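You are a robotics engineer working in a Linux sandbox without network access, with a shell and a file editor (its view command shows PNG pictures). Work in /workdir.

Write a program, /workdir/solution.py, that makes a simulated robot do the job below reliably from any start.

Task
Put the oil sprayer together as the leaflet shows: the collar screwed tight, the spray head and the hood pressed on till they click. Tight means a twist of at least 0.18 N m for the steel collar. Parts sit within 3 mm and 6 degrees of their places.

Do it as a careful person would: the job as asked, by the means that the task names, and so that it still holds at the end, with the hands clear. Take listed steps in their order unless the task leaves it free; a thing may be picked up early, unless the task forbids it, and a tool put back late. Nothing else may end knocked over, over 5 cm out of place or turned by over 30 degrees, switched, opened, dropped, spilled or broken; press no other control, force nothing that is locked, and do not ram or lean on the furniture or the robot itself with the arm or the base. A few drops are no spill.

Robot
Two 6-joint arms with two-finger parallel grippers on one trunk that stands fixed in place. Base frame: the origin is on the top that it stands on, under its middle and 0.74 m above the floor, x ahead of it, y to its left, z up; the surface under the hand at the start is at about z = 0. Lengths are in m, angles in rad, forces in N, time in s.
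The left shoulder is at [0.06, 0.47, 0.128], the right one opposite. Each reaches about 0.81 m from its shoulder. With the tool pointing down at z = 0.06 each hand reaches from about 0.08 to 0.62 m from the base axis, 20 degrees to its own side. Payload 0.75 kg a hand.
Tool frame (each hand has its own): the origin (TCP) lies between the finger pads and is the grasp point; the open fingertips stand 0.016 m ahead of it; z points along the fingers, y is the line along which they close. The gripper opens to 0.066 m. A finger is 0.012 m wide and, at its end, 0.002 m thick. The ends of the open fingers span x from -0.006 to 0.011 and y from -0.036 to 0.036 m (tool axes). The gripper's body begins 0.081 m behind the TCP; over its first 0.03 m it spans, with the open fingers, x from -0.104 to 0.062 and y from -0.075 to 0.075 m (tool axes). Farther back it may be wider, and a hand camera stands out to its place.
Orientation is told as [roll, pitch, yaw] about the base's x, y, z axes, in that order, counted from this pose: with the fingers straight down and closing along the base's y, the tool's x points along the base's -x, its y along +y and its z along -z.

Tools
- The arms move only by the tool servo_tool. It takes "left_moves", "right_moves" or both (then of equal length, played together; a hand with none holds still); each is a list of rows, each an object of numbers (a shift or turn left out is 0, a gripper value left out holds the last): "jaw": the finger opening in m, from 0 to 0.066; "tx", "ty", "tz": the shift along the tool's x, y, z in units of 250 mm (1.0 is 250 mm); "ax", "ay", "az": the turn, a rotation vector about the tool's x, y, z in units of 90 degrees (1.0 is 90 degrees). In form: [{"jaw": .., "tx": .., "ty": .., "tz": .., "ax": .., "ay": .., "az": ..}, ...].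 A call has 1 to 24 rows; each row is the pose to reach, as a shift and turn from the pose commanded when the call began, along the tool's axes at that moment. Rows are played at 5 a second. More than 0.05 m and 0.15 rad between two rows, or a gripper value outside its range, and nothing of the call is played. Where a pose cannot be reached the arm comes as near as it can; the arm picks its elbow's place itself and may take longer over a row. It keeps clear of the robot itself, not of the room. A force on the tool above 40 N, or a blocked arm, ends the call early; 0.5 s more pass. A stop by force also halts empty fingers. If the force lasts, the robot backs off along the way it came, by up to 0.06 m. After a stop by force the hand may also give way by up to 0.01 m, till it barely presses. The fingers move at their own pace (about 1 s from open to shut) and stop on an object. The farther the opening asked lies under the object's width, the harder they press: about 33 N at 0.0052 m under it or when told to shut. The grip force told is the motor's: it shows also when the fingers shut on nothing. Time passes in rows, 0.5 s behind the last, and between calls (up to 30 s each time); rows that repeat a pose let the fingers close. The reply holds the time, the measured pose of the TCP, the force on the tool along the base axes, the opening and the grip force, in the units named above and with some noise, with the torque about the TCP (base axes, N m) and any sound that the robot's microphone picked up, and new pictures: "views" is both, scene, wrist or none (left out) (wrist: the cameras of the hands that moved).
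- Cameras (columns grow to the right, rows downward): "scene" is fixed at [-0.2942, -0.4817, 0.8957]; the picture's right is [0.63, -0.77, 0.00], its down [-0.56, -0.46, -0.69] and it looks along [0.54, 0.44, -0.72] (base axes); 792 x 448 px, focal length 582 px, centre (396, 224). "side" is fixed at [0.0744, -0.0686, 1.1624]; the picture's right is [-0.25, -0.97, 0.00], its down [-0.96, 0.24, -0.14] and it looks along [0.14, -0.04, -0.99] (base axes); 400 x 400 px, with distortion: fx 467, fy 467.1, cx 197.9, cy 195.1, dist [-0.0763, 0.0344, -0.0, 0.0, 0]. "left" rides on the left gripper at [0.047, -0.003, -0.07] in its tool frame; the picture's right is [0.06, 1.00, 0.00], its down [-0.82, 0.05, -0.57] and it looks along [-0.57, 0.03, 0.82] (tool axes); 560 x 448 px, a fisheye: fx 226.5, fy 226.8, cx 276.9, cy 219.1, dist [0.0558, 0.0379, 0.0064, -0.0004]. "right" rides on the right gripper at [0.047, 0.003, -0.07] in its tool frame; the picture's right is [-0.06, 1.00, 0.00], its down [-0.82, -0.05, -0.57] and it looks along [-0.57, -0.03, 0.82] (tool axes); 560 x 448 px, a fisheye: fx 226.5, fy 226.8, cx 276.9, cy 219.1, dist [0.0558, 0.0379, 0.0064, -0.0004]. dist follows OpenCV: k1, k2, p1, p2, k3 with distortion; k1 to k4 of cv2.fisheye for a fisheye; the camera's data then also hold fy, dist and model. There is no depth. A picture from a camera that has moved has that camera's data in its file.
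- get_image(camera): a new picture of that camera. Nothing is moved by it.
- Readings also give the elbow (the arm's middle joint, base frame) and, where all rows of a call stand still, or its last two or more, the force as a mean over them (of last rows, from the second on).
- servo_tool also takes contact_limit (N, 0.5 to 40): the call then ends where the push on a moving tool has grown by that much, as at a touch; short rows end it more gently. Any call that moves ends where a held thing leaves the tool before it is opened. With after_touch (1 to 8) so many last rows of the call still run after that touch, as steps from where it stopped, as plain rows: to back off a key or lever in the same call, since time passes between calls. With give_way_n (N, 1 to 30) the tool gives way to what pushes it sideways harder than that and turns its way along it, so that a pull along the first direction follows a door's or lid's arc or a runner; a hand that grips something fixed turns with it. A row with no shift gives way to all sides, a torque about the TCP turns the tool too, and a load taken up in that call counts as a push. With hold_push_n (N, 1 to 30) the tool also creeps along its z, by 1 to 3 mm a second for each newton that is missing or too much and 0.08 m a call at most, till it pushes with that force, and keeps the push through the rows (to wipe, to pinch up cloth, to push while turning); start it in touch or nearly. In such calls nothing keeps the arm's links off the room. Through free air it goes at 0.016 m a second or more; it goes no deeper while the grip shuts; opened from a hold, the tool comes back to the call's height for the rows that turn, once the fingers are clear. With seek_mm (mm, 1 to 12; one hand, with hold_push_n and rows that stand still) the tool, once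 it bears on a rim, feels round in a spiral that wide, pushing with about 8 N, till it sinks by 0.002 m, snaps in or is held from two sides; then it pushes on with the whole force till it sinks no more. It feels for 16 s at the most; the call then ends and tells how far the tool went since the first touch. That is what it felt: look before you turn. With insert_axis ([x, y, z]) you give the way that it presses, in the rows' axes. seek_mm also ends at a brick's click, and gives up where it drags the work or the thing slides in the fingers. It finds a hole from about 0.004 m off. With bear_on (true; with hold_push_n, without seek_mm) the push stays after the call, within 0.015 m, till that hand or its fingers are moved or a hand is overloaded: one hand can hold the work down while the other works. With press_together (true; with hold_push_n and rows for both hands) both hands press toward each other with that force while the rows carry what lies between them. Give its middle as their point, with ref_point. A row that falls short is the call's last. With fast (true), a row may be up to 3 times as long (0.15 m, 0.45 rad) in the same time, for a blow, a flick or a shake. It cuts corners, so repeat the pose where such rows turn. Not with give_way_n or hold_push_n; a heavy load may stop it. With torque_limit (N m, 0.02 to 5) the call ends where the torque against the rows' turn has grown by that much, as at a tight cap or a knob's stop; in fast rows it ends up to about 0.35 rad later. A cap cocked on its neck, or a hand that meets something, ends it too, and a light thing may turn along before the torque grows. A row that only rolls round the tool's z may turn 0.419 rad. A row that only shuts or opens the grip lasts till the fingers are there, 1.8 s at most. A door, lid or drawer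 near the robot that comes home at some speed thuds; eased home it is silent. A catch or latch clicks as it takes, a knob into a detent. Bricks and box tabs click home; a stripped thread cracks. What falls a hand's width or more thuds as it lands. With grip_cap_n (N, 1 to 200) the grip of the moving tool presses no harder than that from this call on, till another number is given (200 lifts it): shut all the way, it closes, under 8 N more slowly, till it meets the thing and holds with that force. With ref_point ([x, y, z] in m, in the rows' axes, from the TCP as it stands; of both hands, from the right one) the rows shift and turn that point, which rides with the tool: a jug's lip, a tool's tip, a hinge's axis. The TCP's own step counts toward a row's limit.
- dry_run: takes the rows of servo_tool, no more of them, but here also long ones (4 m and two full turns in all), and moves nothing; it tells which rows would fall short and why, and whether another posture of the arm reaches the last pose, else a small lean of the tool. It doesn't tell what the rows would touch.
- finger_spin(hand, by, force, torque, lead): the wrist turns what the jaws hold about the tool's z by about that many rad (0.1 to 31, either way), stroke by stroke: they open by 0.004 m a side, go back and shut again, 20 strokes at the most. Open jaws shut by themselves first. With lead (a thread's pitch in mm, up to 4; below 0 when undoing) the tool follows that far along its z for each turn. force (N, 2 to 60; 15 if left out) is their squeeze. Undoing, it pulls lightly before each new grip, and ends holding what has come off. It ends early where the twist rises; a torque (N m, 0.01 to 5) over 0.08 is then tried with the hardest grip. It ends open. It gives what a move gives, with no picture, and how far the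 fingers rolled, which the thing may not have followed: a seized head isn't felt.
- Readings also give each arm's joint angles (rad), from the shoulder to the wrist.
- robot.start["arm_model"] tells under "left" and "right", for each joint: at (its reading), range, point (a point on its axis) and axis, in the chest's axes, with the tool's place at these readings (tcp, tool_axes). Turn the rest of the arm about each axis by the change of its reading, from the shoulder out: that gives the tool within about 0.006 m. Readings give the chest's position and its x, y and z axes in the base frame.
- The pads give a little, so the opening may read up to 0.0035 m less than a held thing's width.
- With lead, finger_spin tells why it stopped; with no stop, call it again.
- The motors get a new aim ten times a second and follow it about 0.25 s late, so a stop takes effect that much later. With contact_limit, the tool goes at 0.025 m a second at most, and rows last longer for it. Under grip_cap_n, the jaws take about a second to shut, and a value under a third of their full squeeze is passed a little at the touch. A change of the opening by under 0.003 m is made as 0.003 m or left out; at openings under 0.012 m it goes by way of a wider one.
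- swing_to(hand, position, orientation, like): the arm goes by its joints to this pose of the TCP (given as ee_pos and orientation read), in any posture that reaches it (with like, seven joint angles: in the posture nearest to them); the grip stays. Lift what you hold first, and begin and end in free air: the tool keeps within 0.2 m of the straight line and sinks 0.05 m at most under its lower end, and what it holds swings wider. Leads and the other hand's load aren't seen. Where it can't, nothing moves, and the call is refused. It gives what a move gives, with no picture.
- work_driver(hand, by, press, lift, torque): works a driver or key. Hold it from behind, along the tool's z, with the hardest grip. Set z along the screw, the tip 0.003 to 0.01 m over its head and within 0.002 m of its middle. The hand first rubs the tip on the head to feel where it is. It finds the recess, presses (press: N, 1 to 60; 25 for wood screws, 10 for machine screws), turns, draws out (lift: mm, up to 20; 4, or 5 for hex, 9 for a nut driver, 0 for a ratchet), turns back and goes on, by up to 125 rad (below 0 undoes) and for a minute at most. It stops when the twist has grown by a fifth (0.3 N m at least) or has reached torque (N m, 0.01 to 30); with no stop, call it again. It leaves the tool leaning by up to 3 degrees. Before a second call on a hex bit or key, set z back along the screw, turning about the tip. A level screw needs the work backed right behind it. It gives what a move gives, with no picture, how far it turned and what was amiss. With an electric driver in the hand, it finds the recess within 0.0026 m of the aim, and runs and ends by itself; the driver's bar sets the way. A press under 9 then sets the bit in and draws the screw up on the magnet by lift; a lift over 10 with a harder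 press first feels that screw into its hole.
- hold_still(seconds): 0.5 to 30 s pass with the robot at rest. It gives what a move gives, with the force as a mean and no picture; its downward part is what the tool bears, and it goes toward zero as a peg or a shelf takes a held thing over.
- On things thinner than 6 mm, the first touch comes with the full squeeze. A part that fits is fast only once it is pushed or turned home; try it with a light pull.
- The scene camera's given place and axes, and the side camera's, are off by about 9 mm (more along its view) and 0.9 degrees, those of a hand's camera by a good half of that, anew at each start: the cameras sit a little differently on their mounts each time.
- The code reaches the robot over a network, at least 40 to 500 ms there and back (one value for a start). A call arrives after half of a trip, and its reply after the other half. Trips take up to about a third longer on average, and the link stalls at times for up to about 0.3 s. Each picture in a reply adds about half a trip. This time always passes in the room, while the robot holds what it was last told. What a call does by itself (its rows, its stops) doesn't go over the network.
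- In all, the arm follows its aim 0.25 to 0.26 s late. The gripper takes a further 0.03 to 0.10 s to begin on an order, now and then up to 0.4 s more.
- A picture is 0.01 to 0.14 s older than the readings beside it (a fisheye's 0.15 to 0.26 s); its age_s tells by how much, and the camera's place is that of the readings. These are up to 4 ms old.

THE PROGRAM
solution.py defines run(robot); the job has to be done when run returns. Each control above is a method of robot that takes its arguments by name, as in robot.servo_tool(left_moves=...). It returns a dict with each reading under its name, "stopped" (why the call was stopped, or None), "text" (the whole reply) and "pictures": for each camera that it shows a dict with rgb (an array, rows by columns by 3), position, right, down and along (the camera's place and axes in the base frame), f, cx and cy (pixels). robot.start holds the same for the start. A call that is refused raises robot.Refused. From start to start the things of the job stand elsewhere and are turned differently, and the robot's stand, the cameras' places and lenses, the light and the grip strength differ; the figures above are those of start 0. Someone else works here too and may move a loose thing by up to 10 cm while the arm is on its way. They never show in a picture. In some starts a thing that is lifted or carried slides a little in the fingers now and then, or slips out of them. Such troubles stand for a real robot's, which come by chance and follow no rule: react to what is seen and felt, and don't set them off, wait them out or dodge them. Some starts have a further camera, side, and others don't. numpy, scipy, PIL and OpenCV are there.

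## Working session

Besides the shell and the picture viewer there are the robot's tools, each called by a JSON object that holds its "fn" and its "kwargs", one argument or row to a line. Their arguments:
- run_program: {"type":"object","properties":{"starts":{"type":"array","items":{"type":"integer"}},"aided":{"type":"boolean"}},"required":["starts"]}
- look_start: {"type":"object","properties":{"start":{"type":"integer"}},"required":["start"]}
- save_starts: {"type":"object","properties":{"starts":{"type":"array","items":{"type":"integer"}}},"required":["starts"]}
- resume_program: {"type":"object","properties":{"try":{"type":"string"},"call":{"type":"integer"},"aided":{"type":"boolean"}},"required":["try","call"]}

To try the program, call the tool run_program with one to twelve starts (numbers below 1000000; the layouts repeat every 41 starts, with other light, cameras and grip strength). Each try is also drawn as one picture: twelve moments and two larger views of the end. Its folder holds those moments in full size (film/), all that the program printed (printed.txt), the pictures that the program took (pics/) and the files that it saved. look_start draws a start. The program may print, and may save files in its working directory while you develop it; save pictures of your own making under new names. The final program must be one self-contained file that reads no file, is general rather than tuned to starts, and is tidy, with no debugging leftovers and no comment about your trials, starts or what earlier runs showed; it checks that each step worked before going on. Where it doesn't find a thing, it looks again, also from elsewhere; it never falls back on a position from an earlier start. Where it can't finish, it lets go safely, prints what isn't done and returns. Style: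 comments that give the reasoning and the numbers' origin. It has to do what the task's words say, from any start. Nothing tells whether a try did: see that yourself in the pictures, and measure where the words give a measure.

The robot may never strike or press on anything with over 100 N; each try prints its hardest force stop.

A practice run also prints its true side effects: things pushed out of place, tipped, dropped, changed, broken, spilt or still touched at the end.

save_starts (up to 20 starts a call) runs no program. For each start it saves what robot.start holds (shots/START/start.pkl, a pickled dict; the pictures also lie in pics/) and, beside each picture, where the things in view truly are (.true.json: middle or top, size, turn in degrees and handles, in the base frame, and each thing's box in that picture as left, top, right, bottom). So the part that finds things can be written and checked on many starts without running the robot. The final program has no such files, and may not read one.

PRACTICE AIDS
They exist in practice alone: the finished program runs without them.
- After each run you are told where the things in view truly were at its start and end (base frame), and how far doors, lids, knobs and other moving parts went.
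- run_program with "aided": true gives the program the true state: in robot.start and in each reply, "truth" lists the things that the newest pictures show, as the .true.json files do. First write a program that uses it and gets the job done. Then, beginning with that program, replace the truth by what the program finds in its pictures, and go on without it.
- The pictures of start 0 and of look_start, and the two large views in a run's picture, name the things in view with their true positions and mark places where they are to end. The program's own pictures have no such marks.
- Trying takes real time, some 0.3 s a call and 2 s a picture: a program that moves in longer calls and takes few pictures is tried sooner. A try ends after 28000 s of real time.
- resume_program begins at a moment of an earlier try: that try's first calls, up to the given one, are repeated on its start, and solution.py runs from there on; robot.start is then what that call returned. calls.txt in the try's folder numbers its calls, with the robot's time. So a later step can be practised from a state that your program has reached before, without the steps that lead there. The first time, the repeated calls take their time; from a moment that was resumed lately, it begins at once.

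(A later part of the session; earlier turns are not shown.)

```bash
cd /workdir && cat src/60_plan.py src/70_hands.py
```

```text
# ---------------------------------------------------------------- planning

PAD = np.array([0.0025, 0.0, 0.010])      # where the pads touch: on their middle line, 6 mm from the tips
HOVER = 0.05      # a hand comes down on a part, and takes it up, over this height
LOW = 0.02        # the bottle is carried lower, as it is of glass

# Balls (x, y, z, radius) that cover the hand behind the fingers with 5 mm to spare: the
# jaws' rail, their motor, the camera, the box opposite it, the wrist.
HAND_BODY = np.array([(x, y, -0.086, 0.019) for x in (-0.008, 0.008) for y in np.linspace(-0.063, 0.063, 7)]
                     + [(-0.013, 0, -0.114, 0.036), (0.05, 0, -0.082, 0.019), (0.032, 0, -0.1, 0.024),
                        (-0.088, 0, -0.117, 0.039), (-0.055, 0, -0.12, 0.026), (0, 0, -0.16, 0.048), (0, 0, -0.2, 0.05)])
_SECTIONS = np.array([[(x, y, z) for x in (x0, (x0 + x1) / 2, x1) for y in ys] for z, x0, x1, ys in FINGER])
FINGER_POINTS = np.concatenate([np.linspace(a, b, 2, endpoint=False) for a, b in zip(_SECTIONS, _SECTIONS[1:])]).reshape(-1, 3)
FINGER_BALLS = np.array([(0.003, 0.002, 0.009, 0.009), (0.002, 0.006, -0.005, 0.013), (0, 0.012, -0.025, 0.021),
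                         (0.002, 0.015, -0.05, 0.028)])
NO_BALLS = np.zeros((0, 4))


class Grip:
    """A way to hold a part: at this height and width (mm), the fingers' direction this many
    degrees from its axis at least and at most. `drop`: how far above its seat it is let
    go (mm), so that the fingers stay over the bottle's rim."""

    def __init__(self, height, width, least, most, drop=0):
        self.height, self.width, self.drop = height / 1000, width / 1000, drop / 1000
        self.angles = [np.radians(a) for a in range(-180, 180, 10) if least <= abs(a) <= most]
        self.opening = min(self.width + 0.018, OPEN)

    def held(self, shape, angle):
        axes = ry(np.pi + angle)
        return Placed(shape, PAD - self.height * axes[:, 2], axes)


GRIPS = {BOTTLE: [Grip(103.5, 34, 0, 90), Grip(73, 52, 0, 90)],                      # neck, body
         FILTER: [Grip(87, 33, 0, 30, drop=15), Grip(68, 24, 50, 100, drop=37)],      # flange, tube
         PUMP: [Grip(99, 16, 0, 80, drop=1), Grip(72, 16.5, 70, 100, drop=28)],       # hub, body
         COLLAR: [Grip(13.5, 44, 0, 180)], HEAD: [Grip(12.5, 20, 0, 180)], HOOD: [Grip(20, 38, 0, 180)]}

# A pose with the readings from which the hand comes to it; a way to carry a part from one
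# stance to another; and who turns the collar while who holds the bottle.
Stance = namedtuple("Stance", "cost place axes above", defaults=(np.inf, None, None, None))
Carry = namedtuple("Carry", "cost arm grip held take put", defaults=(np.inf,) + (None,) * 5)
Screwing = namedtuple("Screwing", "cost arm turn hold")
STROKE = 2.4      # rad; short enough for the turning hand's box to stay away from the holding hand
COLLAR_GRIP = GRIPS[COLLAR][0].height      # high on its 20.5 mm band, which keeps the two hands apart


def cheapest(choices):
    return min(choices, key=lambda choice: choice[0])


def skin(thing):
    """Points all over a part, as balls without radius."""
    part = thing.shape.part
    rings = np.r_[part.profile, (part.walls[:, :2] + part.walls[:, 2:]) / 2]
    angle = np.linspace(0, 2 * np.pi, 8, endpoint=False)[:, None]
    points = np.dstack(np.broadcast_arrays(rings[:, 1] * np.cos(angle), rings[:, 1] * np.sin(angle), rings[:, 0]))
    points = thing.origin + points.reshape(-1, 3) @ thing.axes.T
    return np.c_[points, 0 * points[:, 0]]


def arm_balls(arm, q, gap, coarse=False):
    """Balls that cover forearm, hand and fingers at these readings. `coarse` takes a
    few large ones for the fingers, which is close enough between the two arms."""
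    place, axes = arm.pose(q)
    finger = (FINGER_BALLS if coarse else np.c_[FINGER_POINTS, 0 * FINGER_POINTS[:, 0]]) + [0, gap / 2, 0, 0]
    balls = np.r_[HAND_BODY, finger, finger * [1, -1, 1, 1]]
    balls[:, :3] = place + balls[:, :3] @ axes.T
    elbow, wrist = arm.chain(q)[:2]
    return np.r_[balls, np.c_[np.linspace(elbow, wrist, 6), np.full(6, 0.045)]]


def apart(balls, others):
    """The least gap between two sets of balls."""
    return (cdist(balls[:, :3], others[:, :3]) - others[:, 3] - balls[:, 3:]).min(initial=1.0)


def tool_poses(thing, held):
    """The tool's poses, all round a part's axis, at which it holds the part like this."""
    for spin in np.linspace(0, 2 * np.pi, 24, endpoint=False):
        axes = thing.axes @ rz(spin) @ held.axes.T
        yield thing.origin - axes @ held.origin, axes


def strain(arm, q):
    """How awkward a posture is: nearly stretched, the wrist nearly straight or much
    twisted, or a joint near its end."""
    spare = np.minimum(q - arm.limit[:, 0], arm.limit[:, 1] - q)
    return (3 * max(0.9 - q[2], 0) + 6 * max(0.35 - abs(q[4]), 0) + 0.2 * abs(q[3]) + 0.05 * abs(q[5])
            + 3 * np.maximum(0.3 - spare, 0).sum())


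def parked(arm):
    """Readings with the arm folded above its own side of the table."""
    return np.array([-0.35 * arm.side, -0.55, 1.95, 0.0, 1.74, 0.0])


DETOURS = [(0.06, 0.0), (0.12, 0.0), (0.19, 0.0), (0.0, 0.07), (0.06, 0.11)]


def drawn_back(arm, q, rise, back):
    """Readings with the tool higher and back along its fingers, and as much nearer to the
    shoulder as the reach demands."""
    place, axes = arm.pose(q)
    inward = unit((arm.shoulder - place) * [1, 1, 0])
    for pull in np.arange(0, 0.2, 0.02):
        moved = arm.solve(place + rise * UP - back * axes[:, 2] + pull * inward, axes, q)
        if moved is not None and moved[2] > min(q[2], 0.8) - 0.05:
            return moved
    return q


class Planner(Bench):
    """Chooses poses and routes. A choice has a cost; about 1 is a slight drawback."""

    def stance(self, arm, poses, gap, rise=HOVER, back=0.0, without=(), others=NO_BALLS):
        """The best of these poses to come to from `rise` higher and `back` behind it.
        `without`: parts that do not count as in the way; `others`: balls that do."""
        best = Stance()
        for place, axes in poses:
            away = rise * UP - back * axes[:, 2]
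            top = arm.solve(place + away, axes, EASY, 0.1)
            low = None if top is None else arm.solve(place, axes, top, 0.1)
            if low is None or np.abs(top - low).max() > 0.3 + 6 * norm(away):
                continue
            cost = max(strain(arm, top), strain(arm, low)) + 3 * abs(axes[2, 1])
            if cost < best.cost:
                balls = arm_balls(arm, low, gap)
                swept = np.concatenate([balls + np.r_[shift, 0] for shift in np.linspace(0 * away, away, 3)])
                room = min(self.room(swept, without, ground=False).min(), apart(arm_balls(arm, low, gap, True), others))
                # The fingertips have to come close to what a part rests on, so that gap counts less.
                ground = min(self.things[BOARD].distance(balls[:, :3]) - balls[:, 3]).clip(max=min(balls[:, 2] - balls[:, 3]))
                cost += 0.02 / room + 0.005 / ground if min(room, ground) > 0.0015 else np.inf
                best = cheapest([best, Stance(cost, place, axes, top)])
        return best

    def route(self, arm, goal):
        """The shortest route that leaves room, by way of poses above or behind both ends, or
        of the parking pose; None if there is none."""
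        other = self.rig.other(arm)
        others = arm_balls(other, other.q, other.gap, True)
        stops = [arm.q, goal, parked(arm)] + [drawn_back(arm, q, rise, back) for q in (arm.q, goal) for rise, back in DETOURS]

        def room(q):
            balls = arm_balls(arm, q, arm.gap)
            if arm.load:
                balls = np.r_[balls, skin(arm.load.carried(*arm.pose(q)))]
            return min(self.room(balls).min(), apart(arm_balls(arm, q, arm.gap, True), others))

        least = min(room(arm.q) - 0.003, room(goal) - 0.003, 0.003)

        @cache
        def leg(a, b):
            path = arm.joint_path(stops[b], stops[a]) if np.abs(stops[b] - stops[a]).max() > 1e-3 else []
            gaps = np.array([room(q) for q in path])
            return 0.1 * len(path) + np.sum(np.where(gaps > least, (np.maximum(0.025 - gaps, 0) / 0.015) ** 3, np.inf)), path

        count, best = len(DETOURS), (np.inf, None)
        routes = [(0, first, *middle, last, 1) for first in (0, *range(3, 3 + count)) for middle in ((), (2,))
                  for last in (1, *range(3 + count, 3 + 2 * count))]
        for route in routes:
            cost, path = 0.0, []
            for a, b in zip(route, route[1:]):
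                if a != b and cost < best[0]:
                    # A row's rest at each corner keeps the arm from cutting it.
                    cost, path = cost + leg(a, b)[0] + 0.3, path + leg(a, b)[1] + [stops[b]]
            best = cheapest([best, (cost, path)])
            if best[0] < 0.11 * len(path):
                break
        return best[1]

    def carry(self, thing, goal, mounting=False):
        """The best arm and grip to take a part from where it rests to `goal`."""
        part, best = thing.shape.part, Carry()
        # Once the collar is on, it covers the bottle's neck.
        grips = GRIPS[part][1:] if part is BOTTLE and COLLAR in thing.shape.seats else GRIPS[part]
        for arm, (grip, angle) in product(self.rig.arms, [(grip, angle) for grip in grips for angle in grip.angles]):
            # A cap is pressed on from above: a leaning wrist would have to bear the push.
            if mounting and part in (HEAD, HOOD) and abs(angle) > 0.55:
                continue
            held, drop = grip.held(thing.shape, angle), grip.drop * mounting
            ends = [(thing, HOVER, [part]), (goal, LOW if part is BOTTLE else HOVER, [part])]
            if mounting:
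                ends[1] = goal.moved(drop * UP), ENTRY[part] + 0.012 - REST[part] - drop, [part, BOTTLE]
            cost, stances = 50 * drop, []
            for at, rise, without in ends:
                # Those poses count whose fingers point at most level, and the steeper the better.
                poses = [pose for pose in tool_poses(at, held) if pose[1][2, 2] < 0.1 and abs(pose[1][2, 1]) < 0.3]
                if poses and cost < best.cost:
                    stances.append(self.stance(arm, poses, grip.opening, rise, without=without))
                    cost += stances[-1].cost + 2 * (1 + max(pose[1][2, 2] for pose in poses))
            if len(stances) == 2 and cost < best.cost:
                best = Carry(cost, arm, grip, held, *stances)
        return best

    def mounting(self, thing):
        """The best way to take a part straight onto the bottle."""
        goal = self.things[BOTTLE].origin + REST[thing.shape] * UP
        return self.carry(thing, Placed(thing.shape, goal, np.eye(3)), True)

    def detour(self, part):
        """The best way to set a part down so that it is easier to mount, and what that costs
        in all. A hand turns a part by a quarter at most, so one that is upside down is laid
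        on its side first, and stood up in a second go."""
        thing, choices = self.things[part], []
        ways = {INVERTED: [LYING], STANDING: [STANDING], LYING: [LYING] if part is PUMP else [STANDING]}[way_of(thing)]
        for spot, way in product(self.free_spots(part, max(part.length / 2, part.radius), 3), ways):
            for yaw in np.arange(0, 2 * np.pi, np.pi / 4) if way == LYING else [0.0]:
                goal = resting(part, way, spot, yaw)
                carry = self.carry(thing, goal)
                if carry.arm:
                    on = self.carry(goal, resting(part, STANDING, spot)) if way_of(thing) == INVERTED else self.mounting(goal)
                    choices.append((carry.cost + min(on.cost, 20), carry))
        return cheapest(choices + [(np.inf, Carry())])

    def free_spots(self, part, size, count):
        """Spots on the board, 4 cm or more apart, that both hands reach with ease and that
        leave room round something of this radius; the best come first."""
        spots = np.array([(x, y, BOARD_TOP) for x in np.arange(0.14, 0.34, 0.01) for y in np.arange(-0.2, 0.201, 0.01)])
        low, high = (self.room(np.c_[spots + up * UP, 0 * spots[:, 0]], [part], ground=False) - size for up in (0.015, 0.09))
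        far = np.max([norm((spots - arm.shoulder)[:, :2]) for arm in self.rig.arms], 0)
        cost = (0.03 / np.maximum(low, 1e-4) + 0.05 / np.maximum(high, 1e-4) + 30 * np.maximum(0.2 - spots[:, 0], 0)
                + (50 if part is BOTTLE else 5) * np.maximum(far - 0.51, 0))
        cost[self.things[BOARD].distance(spots - UP) > -size - 0.01] = np.inf
        for _ in range(count):
            spot = spots[cost.argmin()]
            cost[norm(spots - spot) < 0.04] = np.inf
            yield spot

    def over_bottle(self, arm, height):
        """The stance in which a hand grips from straight above what is at this height on the bottle."""
        place = self.things[BOTTLE].origin + (height + PAD[2]) * UP
        return self.stance(arm, [(place, attitude(yaw)) for yaw in np.arange(0, 2 * np.pi, 0.2)], OPEN, without=[BOTTLE])

    def screwing(self):
        """The best stances for the hand that turns the collar and for the one that holds the
        bottle. That one lies nearly level, its camera just over the board and its box just
        under the other hand."""
        foot, choices = self.things[BOTTLE].origin, []
        poses = [(foot + height * UP - 0.004 * attitude(yaw, lean)[:, 2], attitude(yaw, lean))
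                 for yaw in np.arange(0, 2 * np.pi, 0.2) for lean, height in ((-1.4, 0.061), (-1.47, 0.068), (-1.52, 0.072))]
        for arm in self.rig.arms:
            turning = self.over_bottle(arm, REST[COLLAR] + COLLAR_GRIP)
            if turning.cost < np.inf:
                low = arm.solve(turning.place - (REST[COLLAR] - HOME[COLLAR]) * UP, turning.axes, turning.above)
                swept = np.concatenate([arm_balls(arm, low + roll * np.eye(6)[5], 0.056, True)
                                        for roll in np.linspace(-STROKE / 2, STROKE / 2, 7)])
                room = self.room(swept, [BOTTLE]).min()
                # The hands come close here, so their balls count without the 5 mm to spare.
                hold = self.stance(self.rig.other(arm), poses, OPEN, 0.0, 0.06, [BOTTLE], swept - [0, 0, 0, 0.01])
                choices.append(Screwing(turning.cost + hold.cost + (0.02 / room if room > 0 else np.inf), arm, turning, hold))
        return cheapest(choices + [Screwing(np.inf, None, None, None)])

    def outlook(self, foot, steps):
        """What these steps of the job would cost with the bottle standing there."""
        real, self.things = self.things, dict(self.things)
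        seats, cost = dict(real[BOTTLE].shape.seats), 0.0
        for part in steps:
            self.things[BOTTLE] = Placed(Stack(seats), foot, np.eye(3))
            if part in self.things:
                cost += min(self.mounting(self.things[part]).cost, 8)      # 8: about what a detour costs
                del self.things[part]
            if part is COLLAR:
                cost += self.screwing().cost
            seats[part] = HOME[part]
        self.things = real
        return cost

    def lookouts(self, arm, point, others=NO_BALLS):
        """Two postures in which a hand's camera is level with a point and sees it from
        directions well apart, the nearer one first. `others`: balls to keep clear of."""
        found = []
        for yaw, lean, far in product(np.arange(0, 2 * np.pi, 0.2), (-0.9, -1.2, -1.5), (0.135, 0.165)):
            axes = attitude(yaw, lean)
            place = point - far * rz(yaw)[:, 0] + 0.01 * UP - axes @ arm.mount[0]
            stance = self.stance(arm, [(place, axes)], OPEN, 0, others=others)
            if stance.cost < np.inf:
                found.append((stance.cost + 30 * far, yaw, stance.above))
        if not found:
            raise Trouble("there is no place to watch from")
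        first, second = min(product(found, repeat=2),
                            key=lambda two: two[0][0] + two[1][0] + 1.5 / (np.sin(two[0][1] - two[1][1]) ** 2 + 0.05))
        say('lookouts',round(first[1],1),round(second[1],1),'cost %.1f %.1f'%(first[0],second[0])) #dev
        return sorted((first[2], second[2]), key=lambda q: norm(q - arm.q))


# ---------------------------------------------------------------- handling

# The least quality of a close look's fit that counts as seeing a thing. An empty place gives
# up to 0.05. A part gives 0.13 or more; so does the bottle from above, but from the side the
# room shows through its glass.
SEEN, GLIMPSED = 0.09, 0.07


class Hands(Planner):
    """The moves that the job is made of."""

    def travel(self, arm, goal):
        """Where a route straightens the wrist, the arm may stop short; it goes on from there."""
        for _ in range(3):
            if np.abs(goal - arm.q).max() < 0.02:
                return
            path = self.route(arm, goal)
            if path is not None:
                with suppress(FellShort):
                    return arm.follow(path)
        raise Trouble(f"there is no free way for the {arm.name} arm")

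    def park(self, arm):
        self.travel(arm, parked(arm))

    def withdraw(self, arm):
        """Goes straight back to where the hand came from."""
        if arm.way_out:
            arm.line(*arm.way_out, 0.012)
            arm.way_out = None

    def release(self, arm):
        arm.open()
        arm.load = None
        self.withdraw(arm)

    def come_down(self, arm, stance, part, height, offset):
        """Comes down on a part, looking again on the way, until the point `offset` of the
        tool is on the part's axis at this height."""
        self.travel(arm, stance.above)
        thing, axes, views = self.things[part], stance.axes, []
        for rise, doubt in ((0.015, 0.004), (0.0, 0.0015)):
            views.append(arm.look())
            seen = self.refit(thing, views, doubt)
            note('down',part,seen,thing) #dev
            if seen.quality < SEEN or way_of(seen) != way_of(thing):
                raise Trouble(f"the {part.name} is not where it was")
            if way_of(thing) == LYING:
                axes = turn(cross(thing.axis, seen.axis)) @ axes
            thing = self.things[part] = seen
            place = thing.at(height) - axes @ offset
            arm.way_out = place + HOVER * UP, axes
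            arm.line(place + rise * UP, axes, 0.012)
        arm.settle(place, axes)

    def take(self, carry):
        """Picks a part up."""
        arm, grip, part = carry.arm, carry.grip, carry.held.shape.part
        self.park(self.rig.other(arm))
        arm.open(grip.opening)
        self.come_down(arm, carry.take, part, grip.height, PAD)
        arm.shut()
        st(arm,'gripped') #dev
        if not arm.holds(grip.width):
            raise Trouble(f"the {part.name} is not between the fingers")
        arm.load = carry.held
        self.carried = carry._replace(take=Stance(0, *arm.pose(), carry.take.above))
        del self.things[part]
        if part is BOTTLE:
            arm.way_out = arm.way_out[0] - (HOVER - LOW) * UP, arm.way_out[1]
        self.withdraw(arm)

    def still_holds(self, arm):
        if not arm.holds(self.carried.grip.width):
            raise Trouble(f"the {self.carried.held.shape.name} has slipped")

    def set_down(self, arm, stance):
        """Sets down what the hand holds; a millimetre too deep, so that it surely stands."""
        self.travel(arm, stance.above)
        self.still_holds(arm)
        arm.way_out = stance.place + HOVER * UP, stance.axes
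        arm.line(stance.place + 0.01 * UP, stance.axes, 0.012)
        arm.line(stance.place - 0.001 * UP, stance.axes, 0.004)
        thing = arm.load.carried(stance.place, stance.axes)
        self.release(arm)
        # A round part may have turned in the fingers, so its spin is set anew.
        way, spot = way_of(thing), np.r_[thing.middle[:2], self.floor(thing.middle)]
        self.things[thing.shape.part] = resting(thing.shape, way, spot, np.arctan2(thing.axis[1], thing.axis[0]) * (way == LYING))

    def move(self, carry):
        """Takes a part to another place on the board."""
        part = carry.held.shape.part
        say('move',part.name,'cost %.1f'%carry.cost,carry.arm.name,carry.grip.height,carry.held.axis,'to',carry.put.place) #dev
        self.take(carry)
        self.set_down(carry.arm, carry.put)
        seen = self.refit(self.things[part], [carry.arm.look()])
        note('set',part,seen,self.things[part]) #dev
        if seen.quality < SEEN:
            raise Trouble(f"the {part.name} did not stay where it was set down")
        self.things[part] = seen.moved((self.things[part].middle - seen.middle) * UP)

    def sight(self, watcher, others=(), rise=0.0):
        """A view of the bottle from the side, the level direction across it, and how well the
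        bottle shows, `rise` above its place. The camera's own place is uncertain by some mm,
        so it is set by where the bottle shows."""
        view, bottle = watcher.look(), self.things[BOTTLE].moved(rise * UP)
        across = cross(unit((bottle.origin - view.centre) * [1, 1, 0]), UP)
        seen = fit(bottle, [view], freedom([0.003 * across, 0.003 * UP]), bottle.at(bottle.shape.length), others)
        note('sight',BOTTLE,seen,bottle,[view],others) #dev
        view.centre = view.centre + bottle.origin - seen.origin
        return view, across, seen.quality

    def watch(self, arm, lookouts, doubt):
        """Finds the part that an arm holds over the bottle, in the other hand's views from one
        or two lookouts, and returns the views. One view tells nothing about the distance."""
        watcher, sights = self.rig.other(arm), []
        for q in lookouts:
            self.travel(watcher, q)
            place, axes = arm.pose()
            fingers = Placed(Fingers(arm.gap), place, axes)
            sights.append(self.sight(watcher, [fingers]))
        self.still_holds(arm)
        views, (across, *_), qualities = zip(*sights)
        both = len(views) == 2
        if both and np.mean(qualities) < GLIMPSED:
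            raise Trouble("the bottle is not where it was")
        shifts = [doubt * across, doubt * cross(across, UP)][:len(views)] + [doubt * UP]
        # A part can slide between the pads and swing about the line between them. A long one
        # is held by a narrow rim or hub, so it can lean toward a pad as well.
        turns = [12 * doubt * axes[:, 0], 12 * doubt * axes[:, 1]]
        held, pad = arm.load.carried(place, axes), place + axes @ PAD
        if held.shape.length < 0.05:
            # The fingers cover much of a short part, but their own edges are plain. They tell
            # by how much the two arms disagree; and the part is midway between them.
            miss = place - fit(fingers, views, freedom(shifts), pad, [held]).origin
            say('fingers',np.round(miss*1000,1)) #dev
            self.things[BOTTLE] = self.things[BOTTLE].moved(miss)
            for view in views:
                view.centre = view.centre + miss
            shifts, turns[0] = doubt * (axes * [0.5, 0.12, 0.7]).T, turns[0] / 4
        # A wide swing is believed only if it fits better by more than fits scatter.
        fits = [fit(held.swung(swing * axes[:, 1], pad), views, freedom(shifts, turns), pad, [fingers, self.things[BOTTLE]])
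                for swing in ((0, 0.12, -0.12, 0.25, -0.25) if both else (0,))]
        seen = max(fits, key=lambda seen: seen.quality + 0.04 * (seen is fits[0]))
        note('watch%d'%len(views),held.shape,seen,held,views,[fingers,self.things[BOTTLE]]) #dev
        if both and seen.quality < SEEN:
            raise Trouble(f"the {held.shape.name} is not seen between the fingers")
        arm.load = seen.gripped(place, axes)
        return views

    def aimed(self, arm, height):
        """The pose in which the held part is upright on the bottle's axis, its foot at this height."""
        axes = arm.pose()[1]
        axes = turn(cross(axes @ arm.load.axis, UP)) @ axes
        return self.things[BOTTLE].origin + height * UP - axes @ arm.load.origin, axes

    def foot(self, arm):
        """The height of the held part's foot over the bottle's."""
        return self.things[BOTTLE].local(arm.load.carried(*arm.pose()).origin)[2]

    def off_axis(self, arm):
        return norm(self.things[BOTTLE].local(arm.load.carried(*arm.pose()).origin)[:2])

    def bring(self, carry):
        """Takes the held part over the bottle. Returns the lookouts for the other hand."""
        arm, part, bottle = carry.arm, carry.held.shape, self.things[BOTTLE]
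        self.travel(arm, carry.put.above)
        # From the side, the room's edges can pass for the bare glass; from above they cannot.
        if part is FILTER and carry.put.axes[2, 2] < -0.8:
            seen = fit(bottle, [arm.look()], freedom(0.003 * np.eye(3)[:2]), bottle.middle, [arm.load.carried(*arm.pose())])
            note('over',BOTTLE,seen,bottle) #dev
            if seen.quality < GLIMPSED:
                raise Trouble("the bottle is not where it was")
        path = arm.line_path(carry.put.place, carry.put.axes, 0.02)
        others = np.concatenate([arm_balls(arm, q, OPEN, True) for q in [arm.q] + path])
        # For the collar the bottle's neck has to be in the picture too.
        return self.lookouts(self.rig.other(arm), bottle.at(ENTRY[part] - 0.02 * (part is COLLAR)), others)

    def poise(self, arm, edge):
        """Holds a part 4 mm over an edge. What counts is its foot, or the point of it that is
        level with the bottle's rim."""
        if self.foot(arm) > edge + 0.007:
            arm.line(*self.aimed(arm, edge + 0.005), 0.004)
        arm.settle(*self.aimed(arm, edge + 0.004), arm.load.at(max(BOTTLE.length - edge, 0)))

    def line_up(self, arm, lookouts):
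        """Holds a part just over its entry. Tells whether it is seen within 2 mm of the
        bottle's axis, which is the play of the filter tube in the neck."""
        part = arm.load.shape
        lookouts = sorted(lookouts, key=lambda q: norm(q - self.rig.other(arm).q))
        views, bottle, aside = self.watch(arm, lookouts, 0.003), self.things[BOTTLE], np.zeros(3)
        if part is COLLAR:
            # The views were set by the pump, which can sit 3.5 mm off the neck's axis. The collar
            # has 1 mm of play round the neck and 2 mm round the pump, so the neck counts double.
            neck = fit(Placed(NECK, bottle.origin, bottle.axes), views, freedom(0.0012 * np.eye(3)[:2]), bottle.at(NECK.length), [bottle])
            aside = 2 / 3 * (neck.origin - bottle.origin)
            say('neck q %.2f'%neck.quality,np.round(aside*1500,1)) #dev
        arm.way_out = self.aimed(arm, ENTRY[part] + 0.012)
        self.poise(arm, ENTRY[part])
        self.watch(arm, lookouts[1:], 0.001)
        say('off %.1f'%(self.off_axis(arm)*1000)) #dev
        if self.off_axis(arm) > 0.002:
            return False
        self.things[BOTTLE] = self.things[BOTTLE].moved(aside)
        return True

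    def lower(self, arm, height):
        """Lowers the held part past its edges, and tells whether it got there. The arm is
        soft, so a part that catches stays high, after a push of a few newtons."""
        edges = EDGES[arm.load.shape]
        for edge, stop in [(edge, max(edge - 0.008, height)) for edge in edges] + [(None, height)]:
            if edge:
                self.poise(arm, edge)
                say('poised',np.round(self.things[BOTTLE].local(arm.load.carried(*arm.pose()).origin)*1000,1)) #dev
            if self.foot(arm) > stop + 0.002:
                arm.line(*self.aimed(arm, stop), 0.003 if edge else 0.005)
                say('lower %.3f'%stop,np.round(self.things[BOTTLE].local(arm.load.carried(*arm.pose()).origin)*1000,1),arm.force) #dev
            if self.foot(arm) > stop + 0.005:
                return False
        return True

    def snap_on(self, arm):
        """Presses the held cap home, harder each time up to the 30 N that a push fit may
        need; the way that it has yet to go adds up to 8 N. Tells whether it clicked."""
        part = arm.load.shape
        for force in (12, 19, 26):
            arm.press(*self.aimed(arm, HOME[part]), force)
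            say('press',force,self.rig.clicked,np.round(self.things[BOTTLE].local(arm.load.carried(*arm.pose()).origin)*1000,1),arm.force) #dev
            # One that is still above its last edge sits on that, and more force would cock it.
            if self.rig.clicked or self.foot(arm) > EDGES[part][-1] - 0.001:
                break
        return self.rig.clicked

    def insert(self, arm, height, lookouts):
        """Brings the held part down to this height on the bottle, and a cap on till it clicks.
        One that catches is lifted and lined up anew."""
        part, watcher = arm.load.shape, self.rig.other(arm)
        for _ in range(4):
            if self.line_up(arm, lookouts) and self.lower(arm, height) and (part not in CAPS or self.snap_on(arm)):
                return self.still_holds(arm)
            low = arm.pose()
            arm.line(*arm.way_out, 0.006)
            # If the bottle has come up with it, it was in after all: thread or snap ring hold it.
            if self.sight(watcher)[2] < GLIMPSED < self.sight(watcher, rise=(arm.pose()[0] - low[0])[2])[2]:
                return arm.line(*low, 0.003)
        raise Trouble(f"the {part.name} does not go in")
```

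```bash
cd /workdir && cat src/80_job.py; cat build.py dev/rec.py dev/main.py dev/c1.py dev/c3.py dev/sum.py dev/o.sh
```

```text
# ---------------------------------------------------------------- the job

PITCH, THREAD = 0.003, 4 * np.pi      # the collar sinks 6 mm in two turns
# The wrist reads about a quarter more than it gives, and 0.04 N m of friction on top. So
# this reading is some 0.3 N m at the collar: well over 0.18, and half of what the pads can give.
TIGHT = 0.45
TRIES = 12


class Job(Hands):
    def __init__(self, rig):
        super().__init__(rig)
        self.seats = {}          # the parts on the bottle, with the heights of their feet
        self.turned = 0.0        # how far the collar has been screwed on
        self.carried = None      # the latest Carry, with the stance in which the part was taken
        self.views = []

    @property
    def todo(self):
        """The parts that are not home yet, in the leaflet's order."""
        return [part for part in PARTS[1:] if self.seats.get(part) != HOME[part]]

    # -- looking round

    def survey(self, number):
        """Looks over the table with both hands and finds what is on it. Each further survey
        is taken from other places, and from higher, as the sprayer has grown."""
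        shift = np.array([0.02 * np.cos(2.4 * number), 0.04 * np.sin(2.4 * number), 0.03]) * (number > 0)
        views = []
        for arm in self.rig.arms:
            arm.open(OPEN)
            arm.follow(arm.joint_path(parked(arm)))
        for arm in self.rig.arms:
            for q in survey_angles(arm, shift):
                arm.follow(arm.joint_path(q))
                views.append(arm.look())
            arm.follow(arm.joint_path(parked(arm)))
        if BOARD not in self.things:
            self.views += views
            self.find_furniture(self.views, calibrate(self.rig.arms, self.views))
        self.find_things(views)

    def find_things(self, views):
        """The part that was last in work may be on the table, or on the bottle: home, resting,
        or caught on its last edge. The bottle is looked for in each of these shapes."""
        chart = Chart(views)
        self.things = {BOARD: self.things[BOARD], BLOCK: self.find_block(chart)}
        part = next(iter(self.todo), None) if self.carried else None
        self.seats.pop(part, None)
        heights = sorted({HOME[part], REST[part], EDGES[part][-1]}) if part else []
        stacks = [Stack(self.seats)] + [Stack({**self.seats, part: height}) for height in heights]
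        for shape in FOUND:
            thing = shape not in self.seats and self.search(stacks if shape is BOTTLE else [shape], chart)
            if thing:
                self.things[shape] = thing
        if BOTTLE in self.things:
            seen = self.things[BOTTLE]
            self.things[BOTTLE] = Placed(stacks[0], seen.origin, seen.axes)
            if part in seen.shape.seats and part not in self.things:
                self.note_on_bottle(part, seen.shape.seats[part], views)
        for shape in PARTS:
            if shape not in (*self.things, *self.seats):
                raise Trouble(f"the {shape.name} was not found")

    def note_on_bottle(self, part, height, views):
        """A part that is caught counts as loose, and so does a cap that has not clicked: it will
        be taken off and put on anew. The collar is home only once it has been felt to be tight."""
        if self.rig.clicked if part in CAPS else height <= REST[part]:
            self.set_seat(part, height + 0.0005 if part is COLLAR else HOME[part])
        else:
            bottle = self.things[BOTTLE]
            guess = Placed(part, bottle.at(height), bottle.axes)
            self.things[part] = fit(guess, nearest_views(views, guess.middle),
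                                    freedom(0.003 * np.eye(3), 0.08 * np.eye(3)[:2]), guess.middle)
        say('on bottle',part.name,height,part in self.things) #dev

    def set_seat(self, part, height):
        self.seats[part], self.rig.clicked = height, False
        foot = self.things[BOTTLE].origin
        self.things[BOTTLE] = resting(Stack(self.seats), STANDING, np.r_[foot[:2], self.floor(foot)])

    # -- the steps

    def place_bottle(self):
        """Moves the bottle to where both hands can work on it, unless it is well placed."""
        bottle = self.things[BOTTLE]
        reach = max(norm((bottle.origin - arm.shoulder)[:2]) for arm in self.rig.arms)
        choices = [(self.outlook(bottle.origin, self.todo), None)] if way_of(bottle) == STANDING and reach < 0.57 else []
        for spot in self.free_spots(BOTTLE, BOTTLE.radius, 4):
            carry = self.carry(bottle, resting(bottle.shape, STANDING, spot))
            choices.append((self.outlook(spot, self.todo) + carry.cost + 3 * bool(self.seats), carry))
        say('bottle',[(round(c,1),k and k.put and k.put.place[:2]) for c,k in choices]) #dev
        cost, carry = cheapest(choices)
        if cost == np.inf:
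            raise Trouble("there is no place to work on the bottle")
        if carry:
            self.move(carry)

    def mount(self, part):
        """Takes a part from the table and puts it on the bottle."""
        carry = self.mounting(self.things[part])
        for _ in range(3):
            cost, first = self.detour(part) if carry.cost > 6 else (np.inf, None)
            if cost < carry.cost:
                self.move(first)
                carry = self.mounting(self.things[part])
        if carry.cost == np.inf:
            raise Trouble(f"the {part.name} cannot be taken where it is")
        arm = carry.arm
        say('mount',part.name,'cost %.1f'%carry.cost,arm.name,carry.grip.height,carry.held.axis) #dev
        self.take(carry)
        self.rig.clicked = False
        self.insert(arm, REST[part] + carry.grip.drop, self.bring(carry))
        self.set_seat(part, HOME[part] if part in CAPS else REST[part])
        self.release(arm)
        if self.sight(self.rig.other(arm))[2] < GLIMPSED:
            raise Trouble(f"the bottle is not seen with the {part.name} on it")

    def screw(self):
        """Screws the collar tight while the other hand holds the bottle."""
        cost, arm, turning, hold = self.screwing()
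        if cost == np.inf:
            raise Trouble("there is no room to hold the bottle")
        holder = self.rig.other(arm)
        say('screw cost %.1f'%cost,arm.name,hold.place,hold.axes[:,2]) #dev
        self.park(arm)
        for hand in (holder, arm):
            hand.open(OPEN)
        self.travel(holder, hold.above)
        holder.way_out = holder.pose()
        holder.line(hold.place, hold.axes, 0.012)
        holder.shut()
        st(holder,'holds') #dev
        if not holder.holds(2 * BOTTLE.radius):
            raise Trouble("the bottle is not between the fingers")
        # The collar's axis has to be the wrist's, or it would be swung round.
        self.come_down(arm, turning, BOTTLE, self.seats[COLLAR] + COLLAR_GRIP, PAD * UP)
        self.tighten(arm, arm.q[5])
        self.set_seat(COLLAR, HOME[COLLAR])
        self.release(arm)
        self.park(arm)
        self.release(holder)

    def stroke(self, arm, start, by):
        """Takes a new grip at the roll `start` and turns the collar, until the twist rises.
        With 16 N the pads slip at 0.35 N m, which spares the thread when the stop comes late."""
        back = np.linspace(0, start - arm.q[5], 8)[1:]
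        arm.servo([row(jaw=0.056)] * 2 + [row(swing=roll * UP, jaw=0.056) for roll in back])
        arm.shut(16)
        if not arm.holds(2 * COLLAR.radius):
            raise Trouble("the collar is not between the fingers")
        # The first stroke bears down a little, so that the thread takes.
        sink = PITCH * by / (2 * np.pi) + 0.0015 * (self.turned < STROKE / 2)
        start = arm.q[5]
        reply = arm.servo([row(share * sink * UP, share * by * UP) for share in np.linspace(0, 1, 25)[1:]],
                          torque_limit=0.12 if by > 0 else 0.5)
        self.turned += arm.q[5] - start
        self.set_seat(COLLAR, REST[COLLAR] - PITCH * np.clip(self.turned, 0, THREAD - 0.5) / (2 * np.pi))
        say('stroke turned %.2f'%self.turned,'twist',arm.twist,'gap %.1f'%(arm.gap*1000),arm.pose()[0]*1000,bool(reply['stopped'])) #dev
        return bool(reply["stopped"]) or arm.twist > 0.2

    def tighten(self, arm, middle):
        """Turns the collar in strokes about the roll `middle`, until it is tight."""
        enough = TIGHT
        for _ in range(20):
            before = self.turned
            if not self.stroke(arm, middle - STROKE / 2, STROKE):
                continue
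            if self.turned > THREAD - 2:
                # With the full grip, each small step adds up to 0.1 N m.
                for _ in range(16):
                    arm.servo([row(swing=0.025 * UP)] * 2, grip_cap_n=200)
                    say('twist',arm.twist) #dev
                    if arm.twist > enough:
                        return
                # The pads have slipped with the full grip, so less will do in the next one.
                enough = 0.8 * TIGHT
            elif self.turned < before + 0.3:
                # It binds before the thread's end even in a new grip, so it is cocked: undo it.
                for _ in range(int(self.turned / STROKE) + 2):
                    self.stroke(arm, middle + STROKE / 2, -STROKE)
                self.turned = 0.0
        raise Trouble("the collar does not go tight")

    def assemble(self):
        """Does the steps that are left."""
        self.place_bottle()
        for part in self.todo:
            dump(self) #dev
            if part not in self.seats:
                self.mount(part)
                self.turned = 0.0
            dump(self) #dev
            if part is COLLAR:
                self.screw()

    def clear_hands(self):
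        """Empties both hands and parks them. A part that has entered its place is let go
        there; any other is put back where it was taken."""
        for arm in sorted(self.rig.arms, key=lambda arm: -arm.pose()[0][2]):
            part = arm.load and arm.holds(self.carried.grip.width) and arm.load.shape.part
            if part and part not in self.seats and not (arm.way_out and self.entered(arm)):
                self.withdraw(arm)
                self.park(self.rig.other(arm))
                self.set_down(arm, self.carried.take)
            elif arm.way_out or arm.load:
                self.release(arm)
            self.park(arm)

    def entered(self, arm):
        part = arm.load.shape
        return part in ENTRY and self.foot(arm) < ENTRY[part] - 0.006 and self.off_axis(arm) < 0.005


def run(robot):
    job, done = Job(Rig(robot)), False
    for number in range(TRIES):
        try:
            if number:
                job.clear_hands()
            # The last two tries only serve to let go safely.
            if not done and number < TRIES - 2:
                job.survey(number)
                dump(job) #dev
                job.assemble()
                done = True
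                job.clear_hands()
            break
        except Trouble as trouble:
            say('TROUBLE',trouble); dump(job) #dev
            print(f"Trouble: {trouble}.")
    left = ", ".join(part.name for part in job.todo) or "the last check"
    print("The oil sprayer is put together." if done else f"Not done: {left}.")
"""python3 build.py [run:call] [tail.py ...]: concatenates src/ (and dev tails) into solution.py; no arguments: the final program"""
import glob,sys
t=''.join(open(f).read() for f in sorted(glob.glob('/workdir/src/*.py')))
open('/workdir/dev/prog.py','w').write(t)
args=sys.argv[1:]
if args:
    rp=None
    if ':' in args[0]: a,b=args.pop(0).split(':'); rp=(a,int(b))
    t+=f'\nREPLAY={rp!r}\n'
else: t=''.join(l for l in t.splitlines(True) if not l.rstrip().endswith('#dev'))
for a in args: t+='\n'+open(a).read()
open('/workdir/solution.py','w').write(t.rstrip('\n')+'\n')
compile(t,'s','exec')

import pickle, traceback, sys, time, os, glob
np.set_printoptions(precision=4,suppress=True,linewidth=200)
class Rec:
    def __init__(s,robot):
        s.robot=robot; s.start=robot.start; s.Refused=robot.Refused; s.f=open('out.txt','w'); s.t=time.time(); s.old=[]
        if REPLAY:
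            s.old=pickle.load(open(glob.glob('/workdir/runs/'+REPLAY[0]+'*/log.pkl')[0],'rb'))[:REPLAY[1]+1]; s.start=s.old[0][2]
        s.log=[('start',{},s.start)]
    def __getattr__(s,n):
        def f(**k):
            if len(s.log)<len(s.old):
                n0,k,r=s.old[len(s.log)]
                assert n0==n,('replay differs',len(s.log),n0,n)
            else:
                try: r=getattr(s.robot,n)(**k)
                except s.Refused as e: say('   REFUSED',n,e); raise
            s.log.append((n,k,r))
            extra=''
            more={x:r[x] for x in r if not x.startswith(('stopped','left_','right_','chest','left joints','right joints')) and x not in('stopped','text','time_s','pictures','taken','truth')}
            if r.get('stopped') or extra or more: say('   #%d %s stopped=%s %s %s'%(len(s.log)-1,n,r.get('stopped'),extra,more))
            return r
        return f
    def skip(s,rig):
        s.log=list(s.old); rig.reply=[r for n,k,r in s.log if 'left_ee_pos' in r][-1]
        for a in rig.arms: a.read()
    def save(s): pickle.dump(s.log,open('log.pkl','wb')); say('real time',round(time.time()-s.t))
REC=None
def say(*a): print('[%d]'%(len(REC.log)-1) if REC else '',*a,file=REC.f if REC else sys.stdout,flush=True)
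def recorded(fn):
    def run(robot):
        global REC
        REC=Rec(robot)
        try: fn(REC)
        except Exception: say(traceback.format_exc()); print('EXC',traceback.format_exc()[-300:])
        finally: REC.save()
    return run

SHAPES={p.name:p for p in PARTS+[BOARD,BLOCK]}
def _pl(x): return None if x is None else ({p.name:h for p,h in x.shape.seats.items()} if isinstance(x.shape,Stack) else x.shape.name,x.origin,x.axes,x.quality)
def _unpl(d): return None if d is None else Placed(Stack({SHAPES[n]:h for n,h in d[0].items()}) if isinstance(d[0],dict) else SHAPES[d[0]],*d[1:])
STATES={}
def dump(J):
    r=J.rig; STATES[len(REC.log)-1]=dict(arms=[(a.errors,a.mount,a.way,_pl(a.load)) for a in r.arms],level=r.level,lift=r.lift,leaflet=J.leaflet,things={s.name:_pl(t) for s,t in J.things.items()},extra=dict(seats={p.name:h for p,h in J.seats.items()},turned=J.turned,outs=[a.way_out for a in r.arms]))
    pickle.dump(STATES,open('states.pkl','wb'))
def undump(J,d):
    r=J.rig
    for a,(e,m,w,l) in zip(r.arms,d['arms']): a.errors,a.mount,a.way,a.load=e,m,w,_unpl(l)
    r.level,r.lift,J.leaflet=d['level'],d['lift'],d['leaflet']; J.things={SHAPES[n]:_unpl(t) for n,t in d['things'].items()}
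    e=d['extra']; J.seats={SHAPES[n]:h for n,h in e['seats'].items()}; J.turned=e['turned']
    for a,o in zip(r.arms,e['outs']): a.way_out=o
def restore(J):
    S=pickle.load(open(glob.glob('/workdir/runs/'+REPLAY[0]+'*/states.pkl')[0],'rb')); STATES.update({k:v for k,v in S.items() if k<=REPLAY[1]})
    undump(J,S[max(k for k in S if k<=REPLAY[1])]); REC.skip(J.rig)

NOTES=[]
def note(tag,part,seen,was,views=None,others=()):
    say(tag,part.name,'q %.2f'%seen.quality,np.round((seen.origin-was.origin)*1000,1),'tilt %.1f'%np.degrees(norm(cross(seen.axis,was.axis))))
    NOTES.append((len(REC.log)-1,tag,part.name,_pl(seen),_pl(was),[(o.shape.gap,o.origin,o.axes) if isinstance(o.shape,Fingers) else _pl(o) for o in others],len(views or [])))
    pickle.dump(NOTES,open('notes.pkl','wb'))
def st(arm,tag=''):
    p,R=arm.pose(); say(tag,arm.name,'p',np.round(p*1000,1),'gap',round(arm.gap*1000,1))
run=recorded(run)
from off import *
import types
def state(run,s,k):
    """rig, views, Job at the dump nearest before call k"""
    rig,views,_=load(glob.glob(f'/workdir/runs/{run}*_start{s}')[0],cal=False); J=Job(rig)
    S=pickle.load(open(rig.dir+'/states.pkl','rb')); d=S[max([x for x in S if x<=k] or [min(S)])]
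    R.undump(J,d)
    for v in views: v.locate()
    J.notes=pickle.load(open(rig.dir+'/notes.pkl','rb')) if os.path.exists(rig.dir+'/notes.pkl') else []
    return rig,views,J
R=types.ModuleType('R'); R.__dict__.update({k:v for k,v in prog.__dict__.items() if not k.startswith('__')}); exec(open('/workdir/dev/rec.py').read(),R.__dict__)
def unpl(o): return Placed(Fingers(o[0]),o[1],o[2]) if isinstance(o[0],float) else R._unpl(o)
"""c3.py RUN START:call[,call] ... : draws the held part's fits noted at these calls, upright"""
from c1 import *
ims=[];lab=[]
for a in sys.argv[2:]:
    s,ks=a.split(':'); rig,views,J=state(sys.argv[1],s,999)
    for k in map(int,ks.split(',')):
        for kk,tag,name,seen,was,others,n in J.notes:
            if kk==k and tag.startswith('watch'):
                th=unpl(seen); b=unpl(others[1])
                for v in [v for v in views if v.k<=k][-max(n,1):]:
                    v.locate(); v.free
                    sg=[x for x in J.notes if x[0]==v.k and x[1]=='sight'][0]; v.centre=v.centre+sg[4][1]-sg[3][1]
                    ims.append(crop(v,th.origin,227*0.04/norm(v.centre-th.origin),390,[np.concatenate(outline_pts(th,v,0.003)),np.concatenate(outline_pts(b,v,0.003))],1.3)[::-1,::-1].copy()); lab.append(f'{s} {k} {tag} {name[:6]} {th.quality:.2f}')
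show(ims,4,labels=lab)
import sys,glob,re
for d in sorted(glob.glob(f'/workdir/runs/{sys.argv[1]}_start*')):
    L=open(d+'/out.txt').read().splitlines(); out=[]; cur=None; n={}
    for l in L:
        m=re.search(r'\] mount (\w+)',l)
        if m: cur=m[1]; out.append('\n   '+cur+':')
        if 'TROUBLE' in l: out.append('\n   !'+l[:90])
        m=re.search(r'watch2 .* q ([\d.]+) (\[.*\]) tilt ([\d.]+)',l)
        if m: out.append(f'w{m[1]}/{m[3]}')
        m=re.search(r'neck q (\S+) (\[.*\])',l)
        if m: out.append('neck'+m[1]+re.sub(r'\s+',',',m[2].replace('[ ','[')))
        m=re.search(r'\] off (\S+)',l)
        if m: out.append('off'+m[1])
        m=re.search(r'lower (\S+) \[(.*?)\] \[(.*?)\]',l)
        if m:
            z=float(m[2].split()[2])-1000*float(m[1]); f=[float(x) for x in m[3].split()]
            out.append('L%+.0f'%z+('(%.0fN)'%sum(x*x for x in f)**.5 if sum(x*x for x in f)>200 else ''))
        m=re.search(r'\] press (\d+) (\w+) \[(.*?)\]',l)
        if m: out.append(f'P{m[1]}{m[2][0]}@{m[3].split()[2]}')
        if 'settle failed' in l: out.append('sf')
        m=re.search(r'stroke turned (\S+).*True',l)
        if m: out.append('stop@'+m[1])
        m=re.search(r'\] twist (\S+)',l)
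        if m: out.append('t'+m[1])
    q=[float(x) for x in re.findall(r'sight bottle q (\S+)','\n'.join(L))]
    print(d[-8:],'min sight',sorted(q)[:3],'over',re.findall(r'over bottle q (\S+)','\n'.join(L)),*out)
#!/bin/bash
# o.sh RUN START [from] [to]
cat /workdir/runs/$1*_start$2/out.txt | sed 's/np.float64//g; s/array//g; s/  */ /g' | grep -v "lookouts\|#[0-9]* servo_tool stopped=None" | awk -v a=${3:-0} -v b=${4:-9999} '{k=$1; gsub(/[\[\]]/,"",k); if (k+0==0 || (k+0>=a && k+0<=b)) print}' | cut -c1-${W:-150}
```

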